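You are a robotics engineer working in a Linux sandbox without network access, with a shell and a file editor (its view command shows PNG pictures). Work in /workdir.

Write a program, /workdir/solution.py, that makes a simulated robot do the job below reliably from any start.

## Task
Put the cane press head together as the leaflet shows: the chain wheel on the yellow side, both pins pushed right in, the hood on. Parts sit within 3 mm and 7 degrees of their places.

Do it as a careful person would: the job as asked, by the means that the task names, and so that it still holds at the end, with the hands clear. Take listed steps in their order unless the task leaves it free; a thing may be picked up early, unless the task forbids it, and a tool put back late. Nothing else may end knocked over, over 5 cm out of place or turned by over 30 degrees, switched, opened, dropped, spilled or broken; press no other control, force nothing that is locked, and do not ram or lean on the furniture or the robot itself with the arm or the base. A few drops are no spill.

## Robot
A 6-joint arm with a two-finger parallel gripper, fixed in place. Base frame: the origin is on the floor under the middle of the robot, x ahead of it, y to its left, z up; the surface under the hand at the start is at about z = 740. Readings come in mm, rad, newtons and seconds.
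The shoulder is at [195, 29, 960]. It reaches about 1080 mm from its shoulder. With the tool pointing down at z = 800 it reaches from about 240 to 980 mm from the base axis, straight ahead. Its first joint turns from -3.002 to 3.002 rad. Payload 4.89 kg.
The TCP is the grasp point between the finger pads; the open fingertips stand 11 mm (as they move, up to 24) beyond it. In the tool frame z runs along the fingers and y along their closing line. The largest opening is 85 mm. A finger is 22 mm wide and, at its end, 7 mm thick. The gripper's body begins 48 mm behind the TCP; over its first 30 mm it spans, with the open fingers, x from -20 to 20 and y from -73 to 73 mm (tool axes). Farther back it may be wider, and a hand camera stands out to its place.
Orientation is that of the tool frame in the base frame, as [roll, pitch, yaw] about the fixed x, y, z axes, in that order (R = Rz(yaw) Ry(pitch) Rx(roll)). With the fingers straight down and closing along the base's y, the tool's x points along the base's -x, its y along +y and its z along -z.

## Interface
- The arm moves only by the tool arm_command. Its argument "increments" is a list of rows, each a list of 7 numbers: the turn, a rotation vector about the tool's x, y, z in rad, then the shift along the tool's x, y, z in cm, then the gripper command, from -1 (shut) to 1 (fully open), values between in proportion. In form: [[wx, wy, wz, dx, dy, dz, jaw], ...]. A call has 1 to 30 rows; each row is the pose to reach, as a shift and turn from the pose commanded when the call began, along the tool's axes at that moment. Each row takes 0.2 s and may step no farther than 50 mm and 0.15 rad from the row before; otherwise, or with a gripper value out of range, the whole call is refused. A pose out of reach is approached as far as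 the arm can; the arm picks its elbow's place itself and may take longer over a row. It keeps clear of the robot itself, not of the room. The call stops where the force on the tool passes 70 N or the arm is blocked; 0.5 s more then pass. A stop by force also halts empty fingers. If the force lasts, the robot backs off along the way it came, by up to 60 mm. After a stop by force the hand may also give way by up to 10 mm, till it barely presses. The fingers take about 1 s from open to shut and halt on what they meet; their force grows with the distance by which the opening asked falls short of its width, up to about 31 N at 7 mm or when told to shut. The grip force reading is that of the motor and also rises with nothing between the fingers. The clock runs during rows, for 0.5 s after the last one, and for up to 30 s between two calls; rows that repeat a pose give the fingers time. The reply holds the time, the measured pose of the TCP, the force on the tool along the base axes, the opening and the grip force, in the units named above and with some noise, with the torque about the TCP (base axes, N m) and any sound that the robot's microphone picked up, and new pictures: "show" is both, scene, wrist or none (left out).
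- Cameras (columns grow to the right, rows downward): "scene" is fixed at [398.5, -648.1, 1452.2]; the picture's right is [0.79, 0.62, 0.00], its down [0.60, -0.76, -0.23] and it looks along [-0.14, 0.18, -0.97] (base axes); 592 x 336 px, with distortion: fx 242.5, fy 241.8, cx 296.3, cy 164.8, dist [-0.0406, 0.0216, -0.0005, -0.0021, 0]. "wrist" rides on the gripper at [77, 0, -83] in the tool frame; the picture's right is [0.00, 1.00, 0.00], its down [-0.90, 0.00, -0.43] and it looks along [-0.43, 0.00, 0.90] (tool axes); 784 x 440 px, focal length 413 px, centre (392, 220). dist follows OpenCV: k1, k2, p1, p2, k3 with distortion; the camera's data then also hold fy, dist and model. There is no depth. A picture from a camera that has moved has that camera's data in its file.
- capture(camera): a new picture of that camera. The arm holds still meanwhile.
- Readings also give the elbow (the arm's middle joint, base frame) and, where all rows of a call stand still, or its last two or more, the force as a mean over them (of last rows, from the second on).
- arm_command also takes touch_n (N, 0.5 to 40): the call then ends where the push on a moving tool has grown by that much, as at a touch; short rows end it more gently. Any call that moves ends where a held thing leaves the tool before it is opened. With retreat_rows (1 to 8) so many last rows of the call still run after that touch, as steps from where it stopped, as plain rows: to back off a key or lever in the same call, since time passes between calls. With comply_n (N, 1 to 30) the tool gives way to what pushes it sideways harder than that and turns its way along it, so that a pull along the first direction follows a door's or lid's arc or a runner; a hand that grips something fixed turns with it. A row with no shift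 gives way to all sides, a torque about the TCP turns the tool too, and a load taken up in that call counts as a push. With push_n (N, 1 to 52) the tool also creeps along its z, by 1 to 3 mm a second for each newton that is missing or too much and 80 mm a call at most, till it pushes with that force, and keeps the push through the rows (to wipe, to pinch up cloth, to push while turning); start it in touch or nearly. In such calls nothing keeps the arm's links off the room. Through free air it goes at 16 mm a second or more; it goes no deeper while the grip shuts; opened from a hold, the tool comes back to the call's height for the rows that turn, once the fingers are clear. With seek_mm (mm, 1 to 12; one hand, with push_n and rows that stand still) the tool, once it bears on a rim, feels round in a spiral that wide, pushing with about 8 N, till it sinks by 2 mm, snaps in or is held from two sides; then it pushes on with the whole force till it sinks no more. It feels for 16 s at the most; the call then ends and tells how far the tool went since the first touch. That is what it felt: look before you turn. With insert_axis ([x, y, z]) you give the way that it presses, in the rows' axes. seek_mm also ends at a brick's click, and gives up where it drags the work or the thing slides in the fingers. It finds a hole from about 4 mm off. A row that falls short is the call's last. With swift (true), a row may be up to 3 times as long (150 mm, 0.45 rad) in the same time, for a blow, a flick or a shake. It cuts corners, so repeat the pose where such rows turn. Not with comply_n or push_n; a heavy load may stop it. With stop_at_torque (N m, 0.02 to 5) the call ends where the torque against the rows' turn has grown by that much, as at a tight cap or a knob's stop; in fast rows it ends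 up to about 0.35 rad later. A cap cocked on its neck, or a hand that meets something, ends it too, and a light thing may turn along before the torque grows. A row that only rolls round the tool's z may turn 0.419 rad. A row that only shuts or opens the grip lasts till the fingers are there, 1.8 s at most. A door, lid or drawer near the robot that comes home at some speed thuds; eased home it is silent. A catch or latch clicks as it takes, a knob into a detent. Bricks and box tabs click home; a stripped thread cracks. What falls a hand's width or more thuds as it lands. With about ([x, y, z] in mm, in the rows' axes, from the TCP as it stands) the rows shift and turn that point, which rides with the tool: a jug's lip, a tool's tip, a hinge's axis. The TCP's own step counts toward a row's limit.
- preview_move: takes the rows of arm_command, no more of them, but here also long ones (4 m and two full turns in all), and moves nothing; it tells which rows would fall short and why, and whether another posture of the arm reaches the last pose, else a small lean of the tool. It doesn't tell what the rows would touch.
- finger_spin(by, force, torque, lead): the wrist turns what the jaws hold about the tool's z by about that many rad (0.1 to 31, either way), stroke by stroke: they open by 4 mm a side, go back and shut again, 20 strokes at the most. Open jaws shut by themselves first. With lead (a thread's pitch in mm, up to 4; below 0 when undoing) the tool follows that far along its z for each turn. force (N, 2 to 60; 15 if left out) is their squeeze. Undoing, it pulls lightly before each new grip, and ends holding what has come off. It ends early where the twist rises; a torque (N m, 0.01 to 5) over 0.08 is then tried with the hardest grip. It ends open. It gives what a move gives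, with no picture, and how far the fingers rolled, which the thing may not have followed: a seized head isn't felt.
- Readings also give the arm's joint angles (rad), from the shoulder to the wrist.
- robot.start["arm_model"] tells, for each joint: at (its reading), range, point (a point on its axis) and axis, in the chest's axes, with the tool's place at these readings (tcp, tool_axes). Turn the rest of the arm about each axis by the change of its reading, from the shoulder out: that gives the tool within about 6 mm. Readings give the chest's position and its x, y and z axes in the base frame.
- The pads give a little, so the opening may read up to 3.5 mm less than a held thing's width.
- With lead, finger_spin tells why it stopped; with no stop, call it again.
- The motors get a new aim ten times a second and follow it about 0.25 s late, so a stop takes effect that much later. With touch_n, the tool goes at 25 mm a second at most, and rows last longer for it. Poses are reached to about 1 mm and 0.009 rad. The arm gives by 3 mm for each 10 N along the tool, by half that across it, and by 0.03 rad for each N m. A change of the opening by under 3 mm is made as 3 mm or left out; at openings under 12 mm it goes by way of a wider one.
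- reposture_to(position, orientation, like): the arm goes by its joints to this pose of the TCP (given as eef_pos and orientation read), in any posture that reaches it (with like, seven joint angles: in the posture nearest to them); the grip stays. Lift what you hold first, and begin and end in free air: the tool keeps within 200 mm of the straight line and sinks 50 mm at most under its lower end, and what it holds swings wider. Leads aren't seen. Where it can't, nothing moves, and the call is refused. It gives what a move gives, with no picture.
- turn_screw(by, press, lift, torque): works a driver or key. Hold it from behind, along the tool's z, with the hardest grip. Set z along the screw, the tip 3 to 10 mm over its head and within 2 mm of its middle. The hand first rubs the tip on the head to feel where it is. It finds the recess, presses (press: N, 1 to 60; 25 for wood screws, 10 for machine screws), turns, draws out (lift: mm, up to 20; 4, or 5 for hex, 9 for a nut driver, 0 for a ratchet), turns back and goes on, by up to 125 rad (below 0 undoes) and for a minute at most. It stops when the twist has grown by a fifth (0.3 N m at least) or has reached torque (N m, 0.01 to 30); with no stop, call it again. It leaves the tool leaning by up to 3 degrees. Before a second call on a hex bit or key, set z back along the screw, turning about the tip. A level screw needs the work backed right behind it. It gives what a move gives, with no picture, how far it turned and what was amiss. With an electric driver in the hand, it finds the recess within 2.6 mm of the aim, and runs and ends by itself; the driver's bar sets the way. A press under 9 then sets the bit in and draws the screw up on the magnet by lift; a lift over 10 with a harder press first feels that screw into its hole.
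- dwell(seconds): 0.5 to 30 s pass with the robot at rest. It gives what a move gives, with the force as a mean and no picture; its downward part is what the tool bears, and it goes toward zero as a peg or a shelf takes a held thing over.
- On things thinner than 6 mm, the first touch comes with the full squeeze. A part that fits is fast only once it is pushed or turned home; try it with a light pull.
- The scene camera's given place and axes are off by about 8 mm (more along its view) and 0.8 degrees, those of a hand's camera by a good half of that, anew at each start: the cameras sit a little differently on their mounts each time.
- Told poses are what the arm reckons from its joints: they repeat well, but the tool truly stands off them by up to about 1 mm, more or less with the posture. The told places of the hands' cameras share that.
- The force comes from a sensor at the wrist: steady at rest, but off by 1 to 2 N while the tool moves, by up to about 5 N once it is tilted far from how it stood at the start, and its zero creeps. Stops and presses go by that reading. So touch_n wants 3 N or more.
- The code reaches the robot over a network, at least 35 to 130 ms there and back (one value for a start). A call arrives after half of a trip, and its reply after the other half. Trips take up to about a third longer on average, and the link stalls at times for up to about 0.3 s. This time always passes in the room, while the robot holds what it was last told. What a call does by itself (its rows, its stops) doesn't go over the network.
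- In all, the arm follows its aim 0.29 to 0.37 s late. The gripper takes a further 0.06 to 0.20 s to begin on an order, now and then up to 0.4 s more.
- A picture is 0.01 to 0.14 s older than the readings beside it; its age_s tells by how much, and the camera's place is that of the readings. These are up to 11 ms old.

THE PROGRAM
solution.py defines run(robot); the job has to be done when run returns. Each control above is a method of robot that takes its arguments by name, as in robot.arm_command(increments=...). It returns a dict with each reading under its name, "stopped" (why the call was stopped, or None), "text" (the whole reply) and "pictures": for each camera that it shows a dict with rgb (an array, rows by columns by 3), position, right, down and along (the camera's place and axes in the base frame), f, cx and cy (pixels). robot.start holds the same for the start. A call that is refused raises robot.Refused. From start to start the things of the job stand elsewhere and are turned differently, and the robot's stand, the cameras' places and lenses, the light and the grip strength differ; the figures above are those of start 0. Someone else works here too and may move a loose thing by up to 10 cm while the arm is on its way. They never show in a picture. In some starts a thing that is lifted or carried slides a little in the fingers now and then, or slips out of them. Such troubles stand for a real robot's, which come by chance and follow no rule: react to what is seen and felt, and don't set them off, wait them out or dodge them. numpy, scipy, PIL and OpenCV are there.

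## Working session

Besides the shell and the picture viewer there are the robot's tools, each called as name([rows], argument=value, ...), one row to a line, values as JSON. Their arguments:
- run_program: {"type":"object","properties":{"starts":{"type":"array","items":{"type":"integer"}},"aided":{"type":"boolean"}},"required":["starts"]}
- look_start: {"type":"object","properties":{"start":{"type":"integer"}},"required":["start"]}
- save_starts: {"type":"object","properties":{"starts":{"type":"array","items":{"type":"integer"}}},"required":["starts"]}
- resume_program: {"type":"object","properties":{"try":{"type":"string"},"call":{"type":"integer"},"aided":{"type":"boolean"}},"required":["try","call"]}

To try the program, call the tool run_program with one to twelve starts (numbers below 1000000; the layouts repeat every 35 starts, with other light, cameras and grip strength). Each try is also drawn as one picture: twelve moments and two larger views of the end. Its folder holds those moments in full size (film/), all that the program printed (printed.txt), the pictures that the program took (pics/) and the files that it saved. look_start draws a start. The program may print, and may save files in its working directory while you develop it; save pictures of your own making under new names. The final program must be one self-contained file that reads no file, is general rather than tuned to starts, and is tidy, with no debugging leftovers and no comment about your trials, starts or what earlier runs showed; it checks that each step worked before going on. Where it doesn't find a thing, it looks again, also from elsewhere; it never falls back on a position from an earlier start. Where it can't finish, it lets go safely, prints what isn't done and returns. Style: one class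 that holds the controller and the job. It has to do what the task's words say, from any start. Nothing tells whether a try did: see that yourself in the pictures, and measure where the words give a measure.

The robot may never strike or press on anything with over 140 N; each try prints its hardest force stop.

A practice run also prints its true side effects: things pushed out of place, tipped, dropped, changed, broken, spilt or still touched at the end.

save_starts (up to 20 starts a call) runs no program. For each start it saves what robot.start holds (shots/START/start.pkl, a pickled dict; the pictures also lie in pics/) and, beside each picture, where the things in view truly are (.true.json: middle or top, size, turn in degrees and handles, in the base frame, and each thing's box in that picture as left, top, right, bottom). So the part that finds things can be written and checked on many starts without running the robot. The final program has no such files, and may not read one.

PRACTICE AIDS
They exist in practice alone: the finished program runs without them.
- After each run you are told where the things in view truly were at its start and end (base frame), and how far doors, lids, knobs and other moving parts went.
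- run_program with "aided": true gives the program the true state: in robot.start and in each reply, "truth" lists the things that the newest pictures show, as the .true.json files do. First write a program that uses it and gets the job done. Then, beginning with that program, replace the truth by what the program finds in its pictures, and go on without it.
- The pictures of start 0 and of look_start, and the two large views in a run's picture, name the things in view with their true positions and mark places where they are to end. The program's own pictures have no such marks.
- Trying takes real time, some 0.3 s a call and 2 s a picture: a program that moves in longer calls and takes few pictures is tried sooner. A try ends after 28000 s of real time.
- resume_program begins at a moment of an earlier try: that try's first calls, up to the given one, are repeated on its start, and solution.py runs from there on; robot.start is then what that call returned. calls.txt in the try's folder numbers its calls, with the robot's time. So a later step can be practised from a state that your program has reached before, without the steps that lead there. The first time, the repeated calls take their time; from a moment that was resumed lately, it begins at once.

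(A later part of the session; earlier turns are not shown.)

```bash
cd /workdir; head -75 runs/005_start2/printed.txt | cut -c1-220
```

```text
move [ 541.  147. 1147.] err [-0.4 -0.1 -0.3] [0.028, -0.017, 0.0, 1.578, 1.56, 1.571, 0.028] 1.6
move [ 706. -136. 1051.] err [-0.7 -0.9 -0.3] [-0.55, 0.175, 0.0, 1.894, 2.616, 1.203, -0.531] 4.3
{'name': 'cane press head leaflet', 'centre': [986.0, -152.0, 873.0], 'size': [420.0, 193.0, 265.0], 'yaw': -89.0, 'tilt': 0, 'foot_top_z': [740.0, 1005.0]}
taken
move [ 927.  -53. 1004.] err [-0.  -0.1 -0.2] [-0.274, 0.681, 0.0, 1.381, 2.824, 1.365, -0.209] 6.7
move [ 929. -153. 1004.] err [-0.5 -0.3  0.3] [-0.408, 0.71, 0.0, 1.321, 2.77, 1.272, -0.311] 8.6
move [ 931. -253. 1004.] err [-0.8 -0.3 -0.1] [-0.532, 0.771, 0.0, 1.206, 2.681, 1.192, -0.408] 10.4
move [901. -53. 942.] err [-0.3 -0.2 -0.3] [-0.272, 0.695, 0.0, 1.438, 2.752, 1.401, -0.237] 12.6
move [ 902. -153.  942.] err [-0.5 -0.2 -0.2] [-0.408, 0.723, 0.0, 1.381, 2.698, 1.325, -0.351] 14.5
move [ 904. -253.  942.] err [-0.7 -0.5 -0.5] [-0.532, 0.782, 0.0, 1.265, 2.613, 1.257, -0.457] 16.3
move [ 666. -139. 1032.] err [-0.5 -0.5 -0.2] [-0.429, 0.332, 0.0, 1.452, 1.73, 1.606, -0.513] 19.0
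move [ 748. -132.  972.] err [-0.7 -0.  -0.6] [-0.323, 0.803, 0.0, 0.831, 1.223, 1.742, -0.37] 20.8
move [ 667. -139.  968.] err [-0.4  0.1 -0.2] [-0.457, 0.316, 0.0, 1.677, 2.061, 1.534, -0.538] 22.9
move [ 602. -145.  907.] err [-0.6  0.2 -0.2] [-0.738, 0.271, 0.0, 2.379, 3.239, 1.035, -0.654] 25.1
move [ 633. -216.  921.] err [-0.5  0.4 -0.5] [-0.85, 0.349, 0.0, 1.904, 2.204, 0.883, -1.651] 27.5
move [ 714. -250.  935.] err [-1.2  0.3 -0.4] [-0.712, 0.714, 0.0, 1.131, 1.422, 1.126, -2.382] 30.0
move [ 714. -169.  982.] err [-0.6  0.2  0.2] [-0.449, 0.454, 0.0, 1.422, 1.881, 1.58, -2.019] 32.2
move [ 681. -138.  982.] err [-0.7  0.2 -0.5] [-0.431, 0.368, 0.0, 1.546, 1.911, 1.573, -0.517] 35.7
move [620. -69. 921.] err [-0.1  0.1 -0.3] [-0.271, 0.269, 0.0, 2.271, 3.197, 1.784, 0.271] 38.3
move [694. -22. 935.] err [-0.5  0.2  0. ] [-0.035, 0.447, 0.0, 1.728, 2.318, 2.159, 1.319] 40.8
move [ 708. -102.  982.] err [-0.3  0.2 -0.1] [-0.365, 0.415, 0.0, 1.48, 1.888, 1.564, 1.03] 43.0
move [712. -90. 960.] err [-0.   0.3 -0.5] [-0.37, 0.456, 0.0, 1.47, 1.866, 1.497, 0.937] 44.4
move [695. -81. 959.] err [-0.1 -0.5 -0.4] [-0.382, 0.305, 0.0, 1.784, 2.314, 1.459, -0.457] 47.9
move [ 705. -191.  959.] err [-0.1 -0.3 -0.2] [-0.543, 0.379, 0.0, 1.674, 2.257, 1.424, -0.614] 49.7
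move [ 720. -179.  960.] err [-0.1 -0.   0.2] [-0.431, 0.487, 0.0, 1.443, 1.965, 1.658, -1.916] 53.2
move [ 670. -139. 1040.] err [-0.7  0.1 -0.6] [-0.422, 0.354, 0.0, 1.396, 1.667, 1.616, -0.506] 56.4
move [ 742. -396.  860.] err [-0.7 -0.  -1. ] [-0.613, 1.112, 0.0, 0.552, 1.311, 1.848, -0.648] 59.3
move [ 674. -402.  860.] err [-0.8  0.1 -0.2] [-0.855, 0.623, 0.0, 1.599, 2.429, 1.3, -0.911] 61.7
move [ 691. -436.  857.] err [-0.9  0.1 -0.4] [-0.902, 0.84, 0.0, 1.117, 1.754, 1.187, -2.072] 64.6
move [ 687. -382.  862.] err [-0.9  0.1 -0.5] [-0.735, 0.625, 0.0, 1.583, 2.459, 1.56, -0.035] 68.6
move [ 830. -395.  860.] err [-25.7   2.6  -0.1] [-0.588, 1.335, 0.0, 0.094, 1.168, 1.77, -0.506] 70.9
move [ 762. -401.  860.] err [-25.7  11.1  -7.8] [-0.782, 0.705, 0.0, 1.56, 2.642, 1.297, -0.696] 73.5
move [ 779. -435.  857.] err [-29.6   9.5  -5.1] [-0.857, 0.862, 0.0, 1.148, 1.99, 1.105, -1.894] 76.3
move [ 775. -381.  862.] err [-23.8   9.2  -6.7] [-0.663, 0.717, 0.0, 1.496, 2.583, 1.576, 0.175] 80.3
move [ 614. -458.  851.] err [-29.5  29.8 -24.1] [-0.796, 0.742, 0.0, 1.353, 1.874, 1.819, -0.716] 83.2
move [ 546. -464.  851.] err [-29.2  38.6 -32. ] [-1.117, 0.503, 0.0, 2.035, 2.803, 1.189, -1.03] 85.6
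move [ 563. -498.  848.] err [-33.9  36.9 -29.2] [-1.147, 0.63, 0.0, 1.641, 2.108, 1.131, -2.208] 88.5
move [ 559. -444.  853.] err [-27.2  36.5 -31.1] [-0.97, 0.492, 0.0, 2.04, 2.889, 1.464, -0.117] 92.5
move [ 670. -139. 1040.] err [-10.9  28.6 -28.2] [-0.391, 0.272, 0.0, 1.606, 1.911, 1.604, -0.347] 95.6
move [925. 257. 808.] err [ -24.2 -111.    48.3] [0.021, 1.333, 0.0, 0.096, 1.201, 1.595, 0.072] 98.5
move [875. 253. 815.] err [ -24.3 -104.5   38. ] [0.042, 0.759, 0.0, 1.541, 2.848, 1.651, 0.054] 101.1
move [884. 269. 815.] err [ -22.9 -106.2   39.6] [0.157, 0.86, 0.0, 1.23, 2.354, 1.988, 1.395] 104.1
move [885. 245. 816.] err [ -26.1 -105.6   40.5] [-0.04, 0.756, 0.0, 1.433, 2.569, 1.414, -0.86] 108.4
move [807. 339. 814.] err [-11.1 -97.3  21.9] [0.141, 0.951, 0.0, 0.911, 1.625, 1.567, 0.194] 111.2
move [757. 335. 821.] err [-11.2 -90.2  10.9] [0.215, 0.679, 0.0, 1.778, 2.988, 1.744, 0.206] 113.7
move [766. 351. 821.] err [-10.  -91.4  12.7] [0.319, 0.761, 0.0, 1.466, 2.414, 2.023, 1.571] 116.7
move [767. 327. 822.] err [-13.4 -91.6  13.3] [0.108, 0.646, 0.0, 1.721, 2.761, 1.468, -0.723] 120.9
move [854. 247. 828.] err [ -27.3 -101.5   33. ] [0.023, 0.951, 0.0, 0.845, 1.564, 1.592, 0.075] 123.8
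move [804. 243. 835.] err [-28.2 -94.9  22.3] [0.045, 0.628, 0.0, 1.787, 2.967, 1.651, 0.058] 126.2
move [813. 259. 835.] err [-26.4 -96.4  24. ] [0.173, 0.71, 0.0, 1.503, 2.47, 1.99, 1.419] 129.3
move [814. 235. 836.] err [-29.2 -95.9  25.1] [-0.045, 0.613, 0.0, 1.688, 2.674, 1.412, -0.871] 133.5
move [811. 170. 828.] err [-36.6 -95.1  25.8] [-0.07, 0.791, 0.0, 1.166, 1.724, 1.613, -0.012] 136.3
move [761. 166. 835.] err [-36.6 -88.9  14.9] [-0.082, 0.539, 0.0, 1.99, 3.082, 1.585, -0.049] 138.8
move [770. 182. 835.] err [-34.8 -90.   16.2] [0.075, 0.6, 0.0, 1.747, 2.641, 1.963, 1.311] 141.9
move [771. 158. 836.] err [-38.3 -90.2  17.1] [-0.173, 0.517, 0.0, 1.883, 2.756, 1.367, -0.991] 146.1
move [782.  85. 825.] err [-44.7 -84.4  24.2] [-0.162, 0.703, 0.0, 1.339, 1.819, 1.672, -0.108] 149.0
move [732.  81. 832.] err [-46.1 -85.   10.4] [-0.251, 0.487, 0.0, 2.129, 3.164, 1.497, -0.192] 151.4
move [741.  97. 832.] err [-44.6 -85.7  12.3] [-0.061, 0.529, 0.0, 1.923, 2.794, 1.927, 1.175] 154.4
move [742.  73. 833.] err [-50.4 -83.9  14. ] [-0.328, 0.452, 0.0, 2.021, 2.817, 1.326, -1.133] 158.7
move [659. 244. 825.] err [-21.4 -77.5  -7.9] [0.063, 0.585, 0.0, 1.641, 1.991, 1.588, 0.113] 161.5
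move [609. 240. 832.] err [-22.  -70.4 -19. ] [0.119, 0.487, 0.0, 2.304, 3.334, 1.689, 0.122] 164.0
move [618. 256. 832.] err [-20.4 -71.7 -17.1] [0.278, 0.503, 0.0, 2.042, 2.751, 2.014, 1.529] 167.0
move [619. 232. 833.] err [-23.1 -71.7 -17.2] [-0.016, 0.414, 0.0, 2.251, 3.049, 1.426, -0.84] 171.2
move [586. 257. 817.] err [-15.2 -68.9 -24.1] [0.106, 0.517, 0.0, 1.841, 2.122, 1.574, 0.161] 174.1
move [536. 253. 824.] err [-16.  -62.1 -35. ] [0.199, 0.517, 0.0, 2.443, 3.492, 1.73, 0.195] 176.5
move [545. 269. 824.] err [-14.6 -63.7 -33.7] [0.36, 0.485, 0.0, 2.182, 2.834, 2.03, 1.614] 179.6
move [546. 245. 825.] err [-17.9 -63.1 -32.9] [0.04, 0.41, 0.0, 2.414, 3.211, 1.45, -0.789] 183.8
move [647. 151. 826.] err [-33.5 -74.8  -8.9] [-0.086, 0.506, 0.0, 1.778, 2.056, 1.616, -0.028] 186.8
move [597. 147. 833.] err [-34.  -67.8 -19.8] [-0.11, 0.435, 0.0, 2.45, 3.442, 1.574, -0.075] 189.3
move [606. 163. 833.] err [-32.4 -69.1 -18.1] [0.106, 0.431, 0.0, 2.218, 2.934, 1.977, 1.347] 192.3
move [607. 139. 834.] err [-35.7 -69.5 -17.3] [-0.241, 0.34, 0.0, 2.368, 3.051, 1.34, -1.052] 196.5
move [651.  91. 826.] err [-41.5 -74.5  -7. ] [-0.185, 0.485, 0.0, 1.808, 2.073, 1.642, -0.122] 199.4
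move [601.  87. 833.] err [-41.9 -68.5 -17.6] [-0.279, 0.414, 0.0, 2.491, 3.456, 1.485, -0.215] 201.8
move [610. 103. 833.] err [-40.1 -69.4 -15.8] [-0.03, 0.405, 0.0, 2.283, 3.025, 1.932, 1.206] 204.9
move [611.  79. 834.] err [-43.4 -69.  -15.3] [-0.38, 0.312, 0.0, 2.377, 2.995, 1.302, -1.196] 209.2
```

```bash
cd /workdir; cat > dev/mont.py <<'E'
import cv2,numpy as np,pickle
def mont(ims,cols,path,labels=None):
    ims=[im.copy() for im in ims]
    if labels is not None:
        for im,l in zip(ims,labels): cv2.putText(im,str(l),(5,22),0,0.7,(0,255,255),2)
    while len(ims)%cols: ims.append(np.zeros_like(ims[0]))
    cv2.imwrite(path,np.vstack([np.hstack(ims[i:i+cols]) for i in range(0,len(ims),cols)]))
def bgr(l): return np.ascontiguousarray(l['pic']['rgb'][...,::-1])
E
python3 - <<'E'
import sys; sys.path.insert(0,'dev')
from mont import *
L=pickle.load(open('runs/005_start2/log.pkl','rb'))
print([(i,l['tag']) for i,l in enumerate(L)][:40], L[0]['keys'])
ims=[cv2.resize(cv2.rotate(bgr(L[i]),cv2.ROTATE_180)[110:,130:654],None,fx=1.8,fy=1.8,interpolation=cv2.INTER_CUBIC) for i in (1,3,4,6)]
mont(ims,2,'tmp/a.png')
mont([cv2.rotate(bgr(L[i]),cv2.ROTATE_180) for i in range(8,14)],2,'tmp/b.png',range(8,14))
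E
```

```text
[(0, 'leaf'), (1, 'leaf'), (2, 'leaf'), (3, 'leaf'), (4, 'leaf'), (5, 'leaf'), (6, 'leaf'), (7, 'frame'), (8, 'frame'), (9, 'frame'), (10, 'frame'), (11, 'frame'), (12, 'frame'), (13, 'frame'), (14, 'frame'), (15, 'frame'), (16, 'frame'), (17, 'frame'), (18, 'frame'), (19, 'frame'), (20, 'frame'), (21, 'frame'), (22, 'frame'), (23, 'drive roller'), (24, 'drive roller'), (25, 'drive roller'), (26, 'drive roller'), (27, 'plain roller'), (28, 'plain roller'), (29, 'plain roller'), (30, 'plain roller'), (31, 'roller hood'), (32, 'roller hood'), (33, 'roller hood'), (34, 'roller hood'), (35, 'frame'), (36, 'bronze bearing'), (37, 'bronze bearing'), (38, 'bronze bearing'), (39, 'bronze bearing')] ['stopped', 'text', 'taken', 'truth', 'pictures']
```

View /workdir/tmp/a.png

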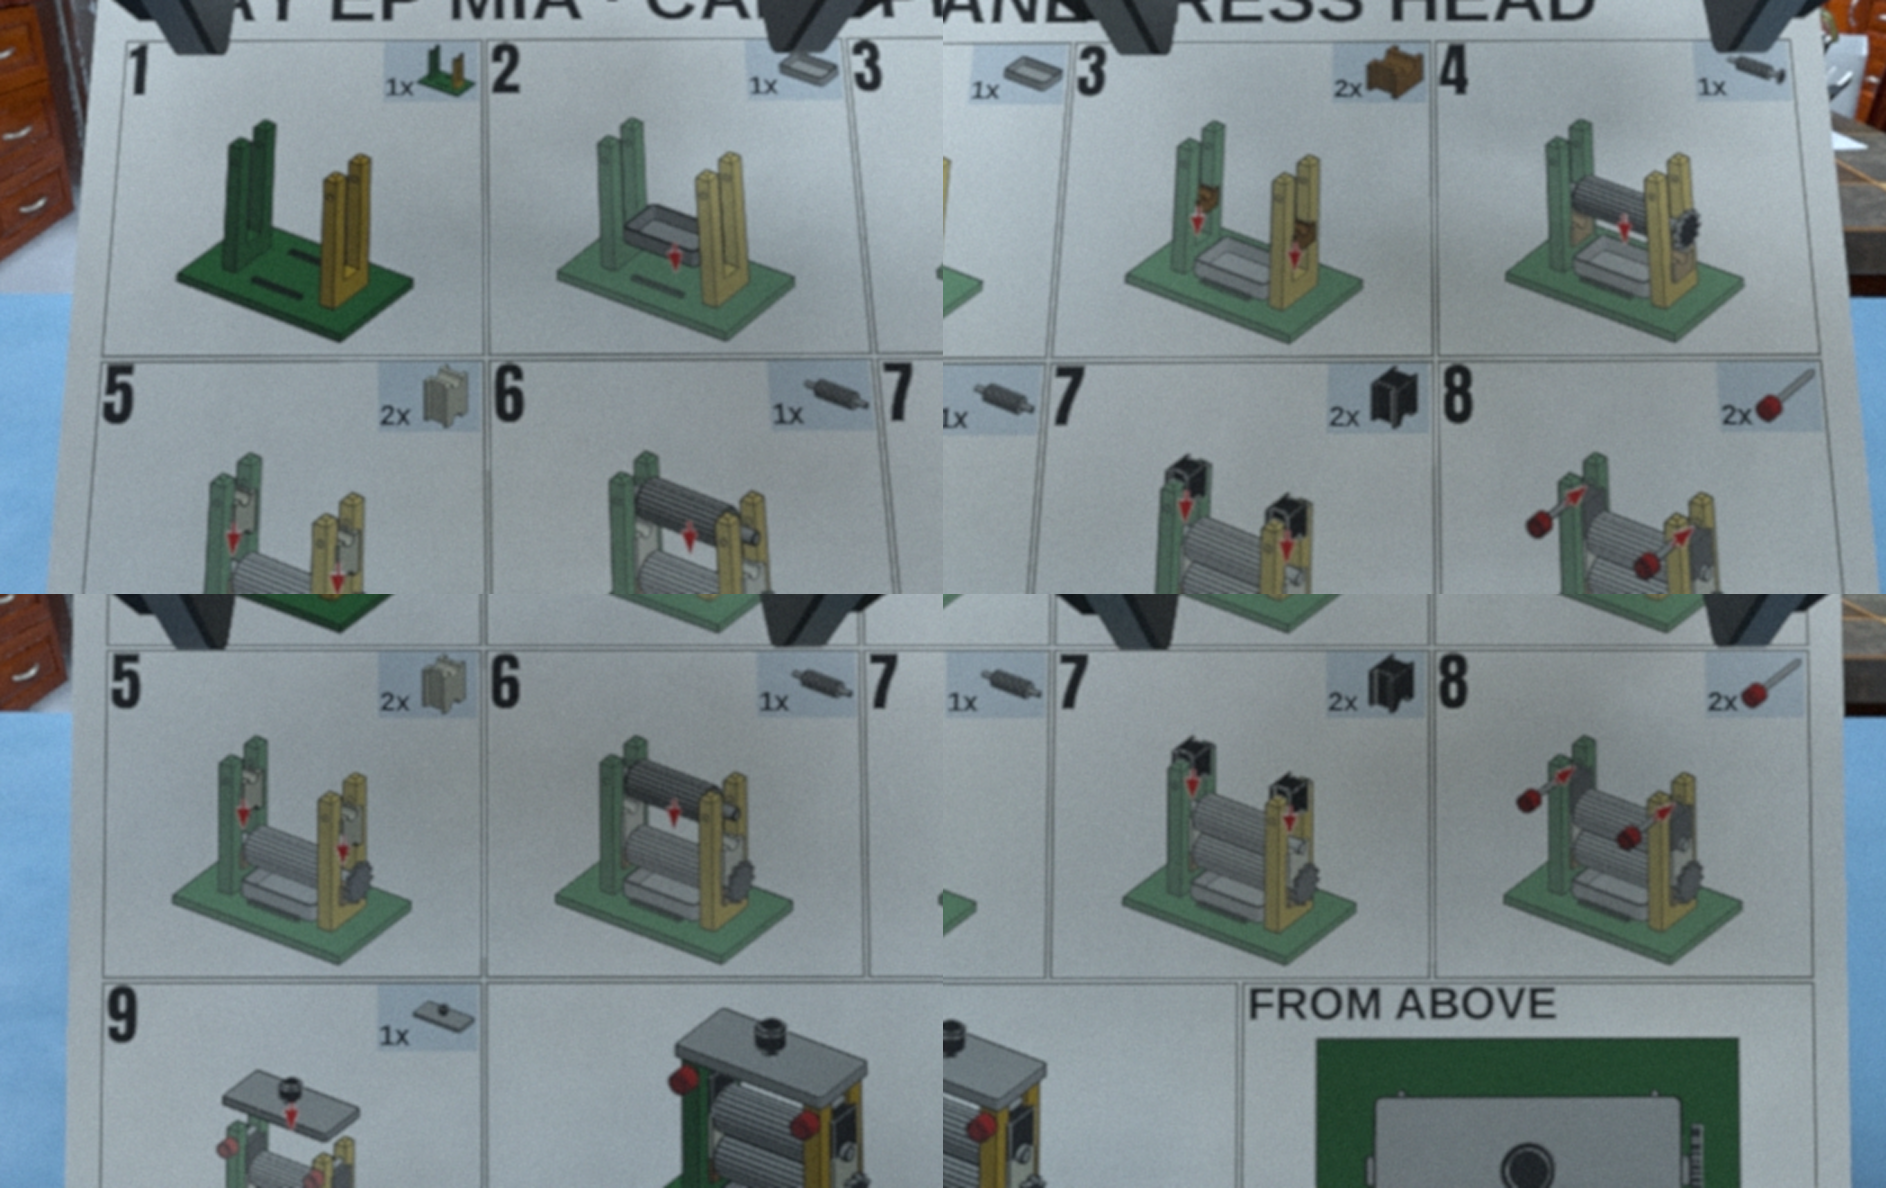

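View /workdir/tmp/b.png

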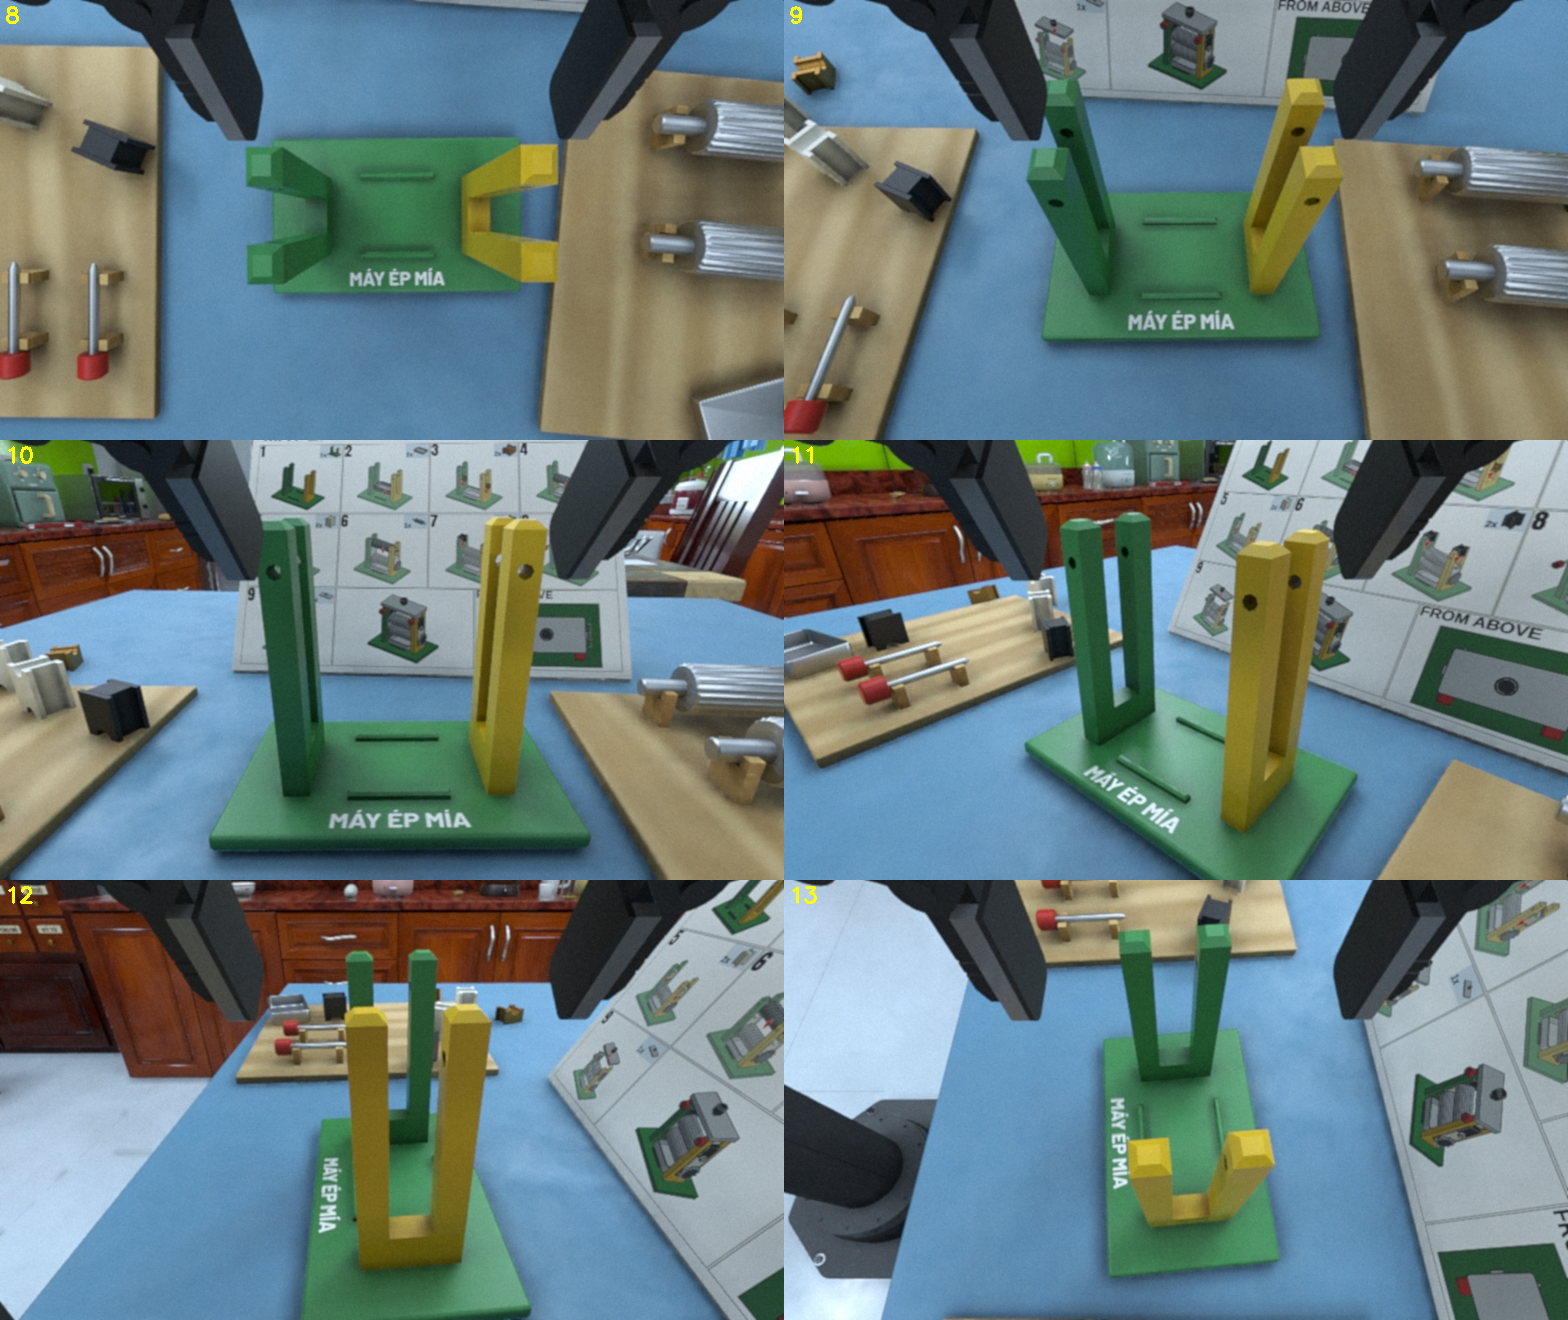

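```bash
cd /workdir; python3 - <<'E'
import sys; sys.path.insert(0,'dev')
from mont import *
L=pickle.load(open('runs/005_start2/log.pkl','rb'))
mont([cv2.rotate(bgr(L[i]),cv2.ROTATE_180) for i in (23,24,25,26,31,32)],2,'tmp/b.png',(23,24,25,26,31,32))
def proj(p,X):
    d=np.array(X)-p['position']; return p['cx']+p['f']*(d@p['right'])/(d@p['along']), p['cy']+p['f']*(d@p['down'])/(d@p['along'])
T=[t for t in L[-1]['truth'] if t['name'] in ('bronze bearing','nylon bearing','cap bearing')]
ims=[];lab=[]
for k,t in enumerate(T):
    for i in range(36+4*k,40+4*k):
        u,v=proj(L[i]['pic'],t['centre'])
        c=cv2.getRectSubPix(bgr(L[i]),(130,130),(u,v))
        c=(255*(c/255.)**(0.55 if 'cap' in t['name'] else 0.9)).astype(np.uint8)
        ims.append(cv2.resize(cv2.rotate(c,cv2.ROTATE_180),None,fx=2.3,fy=2.3,interpolation=cv2.INTER_CUBIC)); lab.append(i)
mont(ims,6,'tmp/a.png',lab)
E
```

```text
(no output)
```

View /workdir/tmp/a.png

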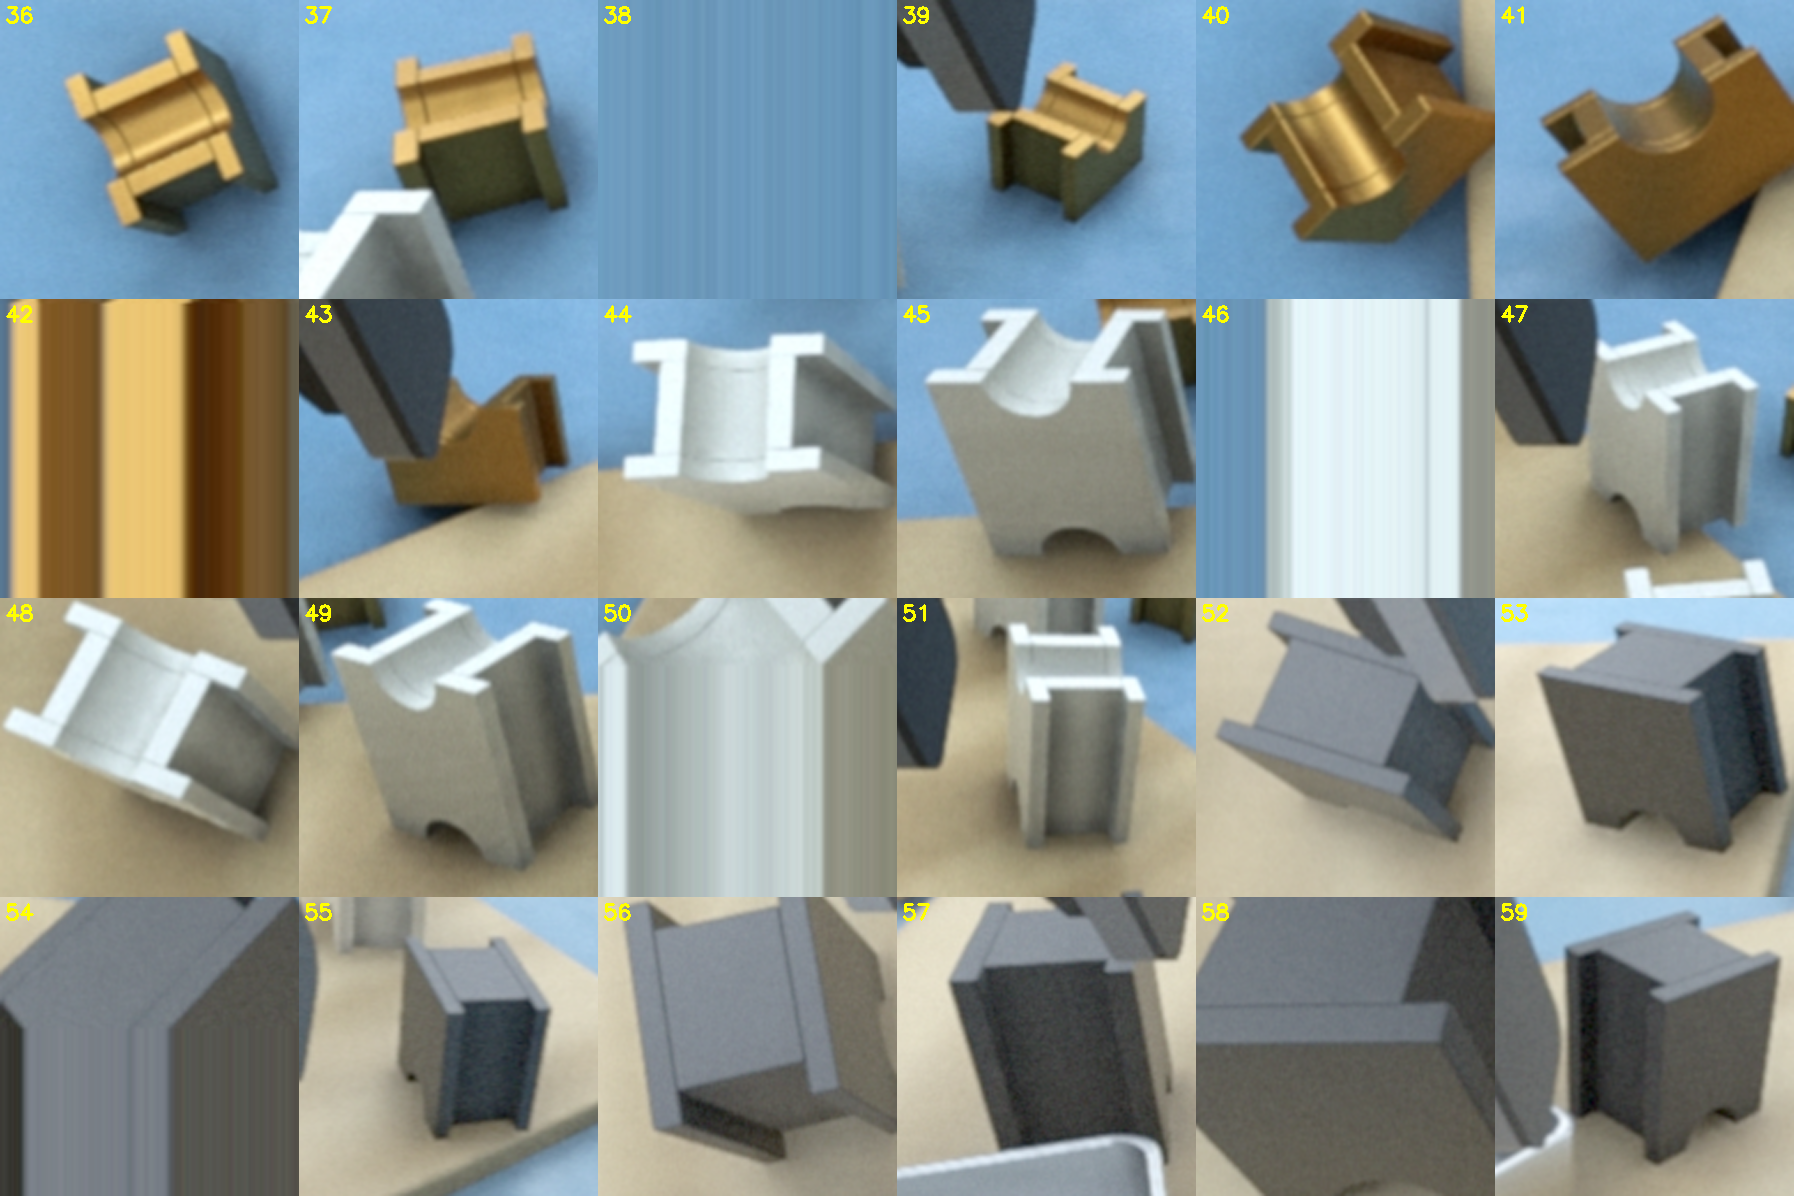

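View /workdir/tmp/b.png

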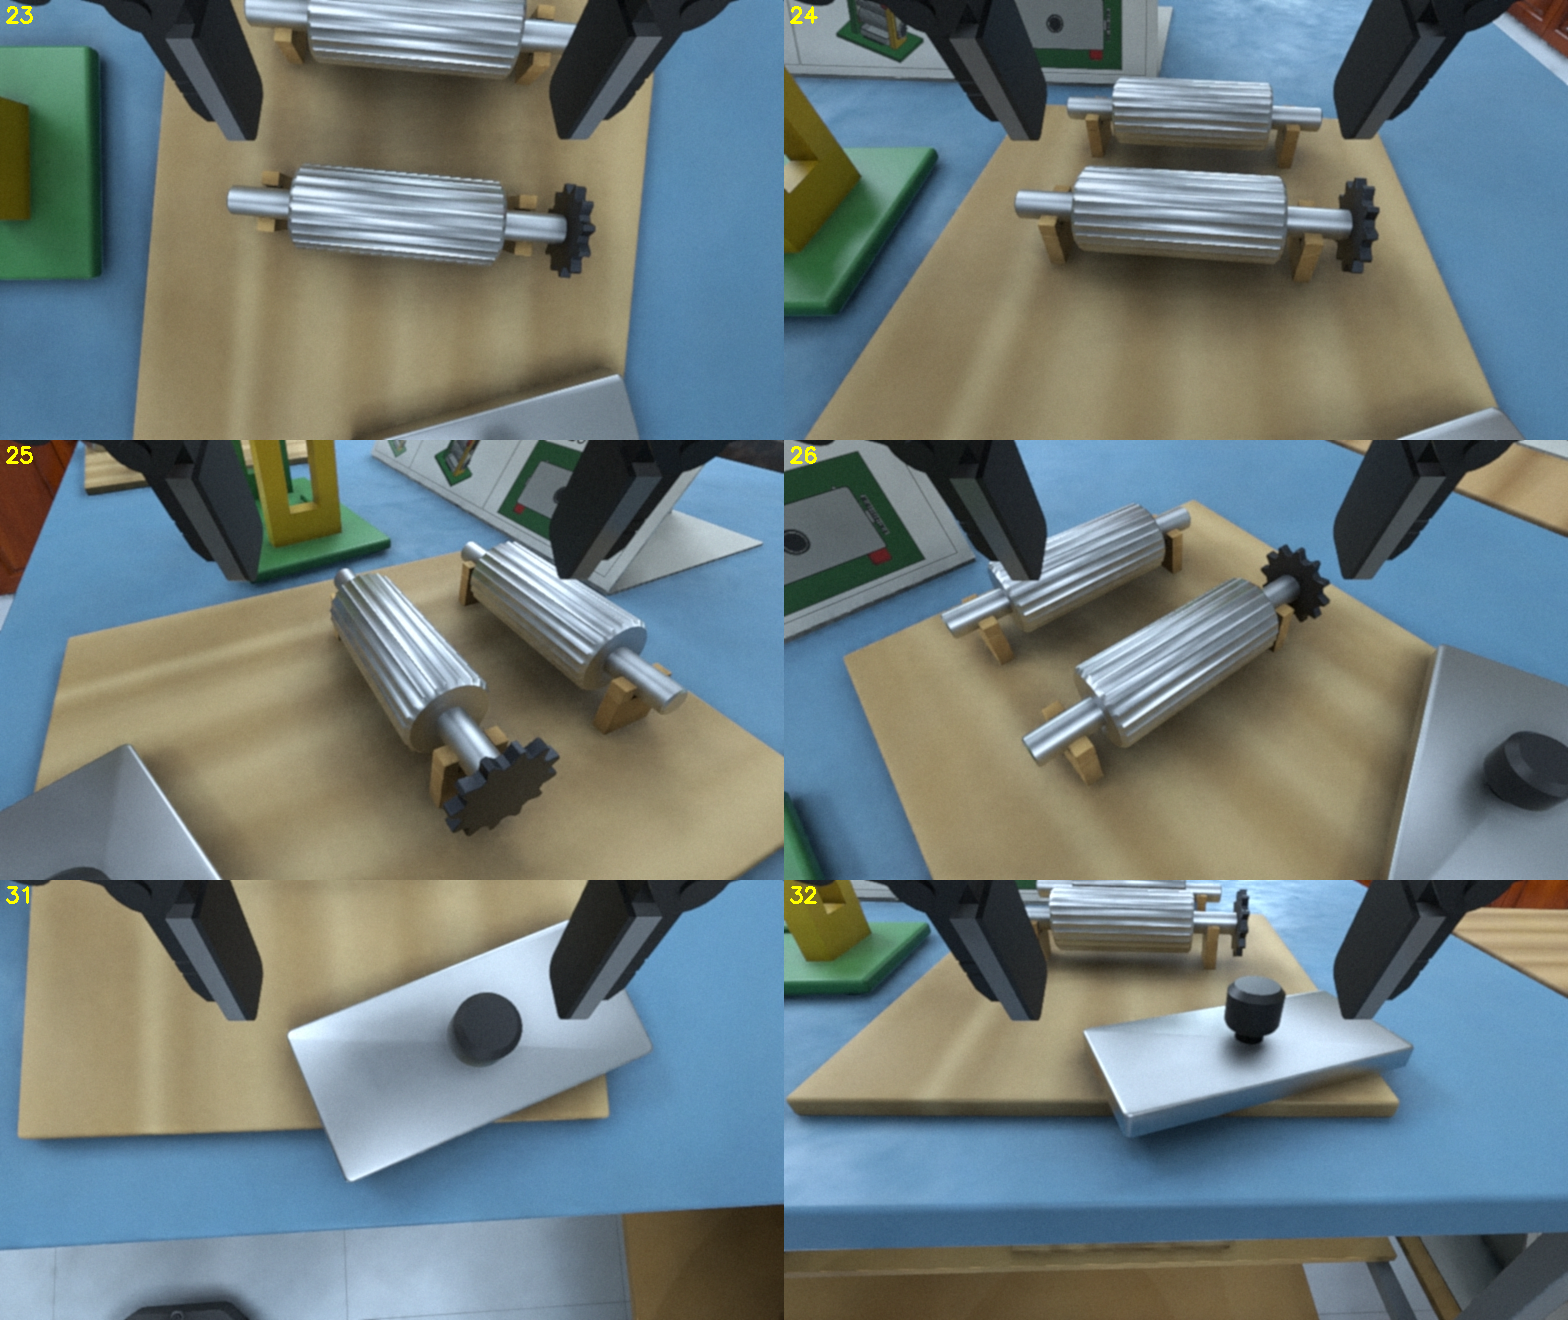

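```bash
cd /workdir; cat > dev/ex.py <<'E'
import numpy as np, cv2, pickle, os, time
from scipy.spatial.transform import Rotation as Rot
CAM_P=np.array([77.,0,-83])
def unit(v): v=np.asarray(v,float); return v/np.linalg.norm(v)
def rv(w): return Rot.from_rotvec(w).as_matrix()
def tool(z,y):
    z=unit(z); y=unit(np.array(y,float)-z*(z@y)); return np.array([np.cross(y,z),y,z]).T
class C:
    def __init__(s,robot):
        s.r=robot; s.last=robot.start; s.jaw=1.0; s.log=[]
    @property
    def p(s): return np.array(s.last['eef_pos'],float)
    @property
    def R(s): return Rot.from_euler('xyz',s.last['orientation']).as_matrix()
    def move(s,p,R=None,jaw=None,step=45,show='none',**kw):
        if jaw is not None: s.jaw=jaw
        p=np.array(p,float)
        if R is None: R=s.R
        for _ in range(4):
            d=s.R.T@(p-s.p); w=Rot.from_matrix(s.R.T@R).as_rotvec()
            n=int(max(1,np.ceil(np.linalg.norm(d)/step),np.ceil(np.linalg.norm(w)/0.14)))
            m=min(n,28)
            rows=[[*(w*i/n),*(d*i/n/10),s.jaw] for i in range(1,m+1)]
            if m==n: rows+= [rows[-1]]*2
            s.last=s.r.arm_command(increments=[[float(x) for x in r] for r in rows],show=show if m==n else 'none',**kw)
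            if s.last['stopped']: print('STOP',s.last['stopped'],s.last['force'],s.last['ft_torque']); break
            if m==n: break
        e=s.p-p
        if np.linalg.norm(e)>1.5: print('move',np.round(p),'err',np.round(e,1),s.last['joint angles'],s.last['time'])
        return s.last
    def grip(s,mm,n=4,show='none'):
        s.jaw=float(mm/42.5-1)
        s.last=s.r.arm_command(increments=[[0,0,0,0,0,0,s.jaw]]*n,show=show); return s.last
    def snap(s,tag,cam='wrist'):
        r=s.r.capture(camera=cam)
        s.log.append(dict(tag=tag,pic=r['pictures'][cam],pos=s.last['eef_pos'],ori=s.last['orientation'],q=s.last['joint angles'],opening=s.last['opening'],truth=r.get('truth')))
        return r
    def save(s): pickle.dump(s.log,open('log.pkl','wb'))
    def look(s,cam,target,right=None):
        a=unit(np.array(target)-cam)
        r=unit(np.cross([0,0,1.],a)) if right is None else unit(right-a*(a@right))
        dn=np.cross(a,r)
        Ct=np.array([[0,1,0],[-0.9025,0,-0.4306],[-0.4306,0,0.9025]]).T
        R=Rot.from_matrix(np.array([r,dn,a]).T@Ct.T).as_matrix()
        return cam-R@CAM_P,R
E
cat > solution.py <<'E'
import sys; sys.path.insert(0,'/workdir/dev')
from ex import *
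def run(robot):
    c=C(robot)
    sc=robot.start['pictures']['scene']
    P=sc['position']; A=sc['along']
    z=unit([0.35,-1,0]); h=np.cross([0,0,1.],z)
    p=P+A*260+z*70
    R=tool(z,h)
    c.move(c.p+[0,0,60])
    c.move(p,R); print(c.last['text'])
    for k,roll in enumerate([0,45,90,135]):
        Rk=R@rv([0,0,np.radians(-roll)])
        c.move(p,Rk); print(c.last['joint angles'])
        c.snap('hand','scene')
    for roll in [90,0,-45,-90,-180]:
        Rk=R@rv([0,0,np.radians(-roll)])
        c.move(p,Rk); print(c.last['joint angles'])
        if roll<0: c.snap('hand','scene')
    for o in (60,40,26,12,0):
        c.grip(o,6); c.snap('hand','scene'); c.snap('hand','wrist'); print(o,c.last['opening'],c.last['finger_force'])
    c.save()
E
```

```text
(no output)
```

run_program(starts=[0], aided=true)

```text
start 0: the program ran to its end; ended at 42 s after 33 calls; force stops 0; side effects: none; picture: runs/006_start0/film.png
truly, at the start (base frame, mm): cane press frame middle [388.0, -555.0, 823.0], turned -130.0 degrees; bronze bearing middle [217.0, -450.0, 751.0], turned -66.0 degrees; bronze bearing middle [499.0, -437.0, 761.0], turned -90.0 degrees; nylon bearing middle [583.0, -411.0, 771.0], turned 103.0 degrees; nylon bearing middle [305.0, -316.0, 761.0], turned -17.0 degrees; cap bearing middle [723.0, -261.0, 758.0], turned -161.0 degrees; cap bearing middle [643.0, -295.0, 768.0], turned 96.0 degrees; juice pan middle [511.0, -174.0, 760.0], turned -88.0 degrees; locking pin middle [460.0, -296.0, 769.0], turned -135.0 degrees; locking pin middle [418.0, -339.0, 769.0], turned -135.0 degrees; drive roller middle [142.0, -727.0, 778.0], turned -42.0 degrees; plain roller middle [208.0, -785.0, 778.0], turned -42.0 degrees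; roller hood middle [114.0, -582.0, 769.0], turned 31.0 degrees; cane bearing board middle [530.0, -318.0, 755.0], turned -135.0 degrees
truly, at the end (base frame, mm): cane press frame middle [388.0, -555.0, 823.0], turned -130.0 degrees; bronze bearing middle [499.0, -437.0, 761.0], turned -90.0 degrees; nylon bearing middle [583.0, -411.0, 771.0], turned 103.0 degrees; cap bearing middle [723.0, -261.0, 758.0], turned -161.0 degrees; cap bearing middle [643.0, -295.0, 768.0], turned 96.0 degrees; juice pan middle [511.0, -174.0, 760.0], turned -88.0 degrees; locking pin middle [460.0, -296.0, 769.0], turned -135.0 degrees; locking pin middle [418.0, -339.0, 769.0], turned -135.0 degrees; drive roller middle [142.0, -727.0, 778.0], turned -42.0 degrees; plain roller middle [208.0, -785.0, 778.0], turned -42.0 degrees; roller hood middle [114.0, -582.0, 769.0], turned 31.0 degrees; cane press head leaflet middle [537.0, -755.0, 873.0], turned -132.0 degrees
time: 5.5
eef_pos: [384.1, -666.6, 1199.1]
orientation: [-2.33, 1.569, 2.721]
force: [0.1, -6.1, 4.0]
mean force: [-0.19, -6.02, 4.57]
ft_torque: [0.53, 0.14, 0.24]
opening: 85.1
finger_force: 0.1
joint angles: [-1.333, 0.433, 0.0, 1.819, 3.821, 1.468, -0.002]
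elbow: [109.2, -172.0, 1346.1]
joints allow a turn about the tool's z of: [2.967, -2.967]
chest position: [0.1, -0.0, 960.1]
chest axes: [[1.0, 0.0, 0.0], [0.0, 1.0, 0.0], [0.0, 0.0, 1.0]]
[-1.333, 0.433, 0.0, 1.817, 3.819, 1.468, -0.002]
[-1.332, 0.436, 0.0, 1.815, 3.826, 1.475, -0.784]
[-1.33, 0.433, 0.0, 1.817, 3.817, 1.482, -1.567]
[-1.332, 0.433, 0.0, 1.819, 3.819, 1.473, -2.354]
[-1.332, 0.435, 0.0, 1.817, 3.824, 1.473, -1.573]
[-1.333, 0.433, 0.0, 1.817, 3.819, 1.473, -0.003]
[-1.332, 0.435, 0.0, 1.817, 3.821, 1.475, 0.789]
[-1.332, 0.435, 0.0, 1.817, 3.826, 1.473, 1.571]
[-1.335, 0.429, 0.0, 1.819, 3.812, 1.468, 3.06]
60 60.5 0.0
40 40.3 0.1
26 26.4 0.1
12 12.5 0.1
0 0.0 22.6
```

```bash
cd /workdir; python3 - <<'E'
import sys,glob; sys.path.insert(0,'dev')
from mont import *
L=pickle.load(open(sorted(glob.glob('runs/*/log.pkl'))[-1],'rb'))
S=[l for l in L if l['pic']['rgb'].shape[0]==336]
ims=[cv2.resize((255*(bgr(l)[:260,150:450]/255.)**0.6).astype(np.uint8),None,fx=1.5,fy=1.5,interpolation=cv2.INTER_CUBIC) for l in S]
mont(ims,4,'tmp/a.png',range(len(ims)))
E
```

```text
(no output)
```

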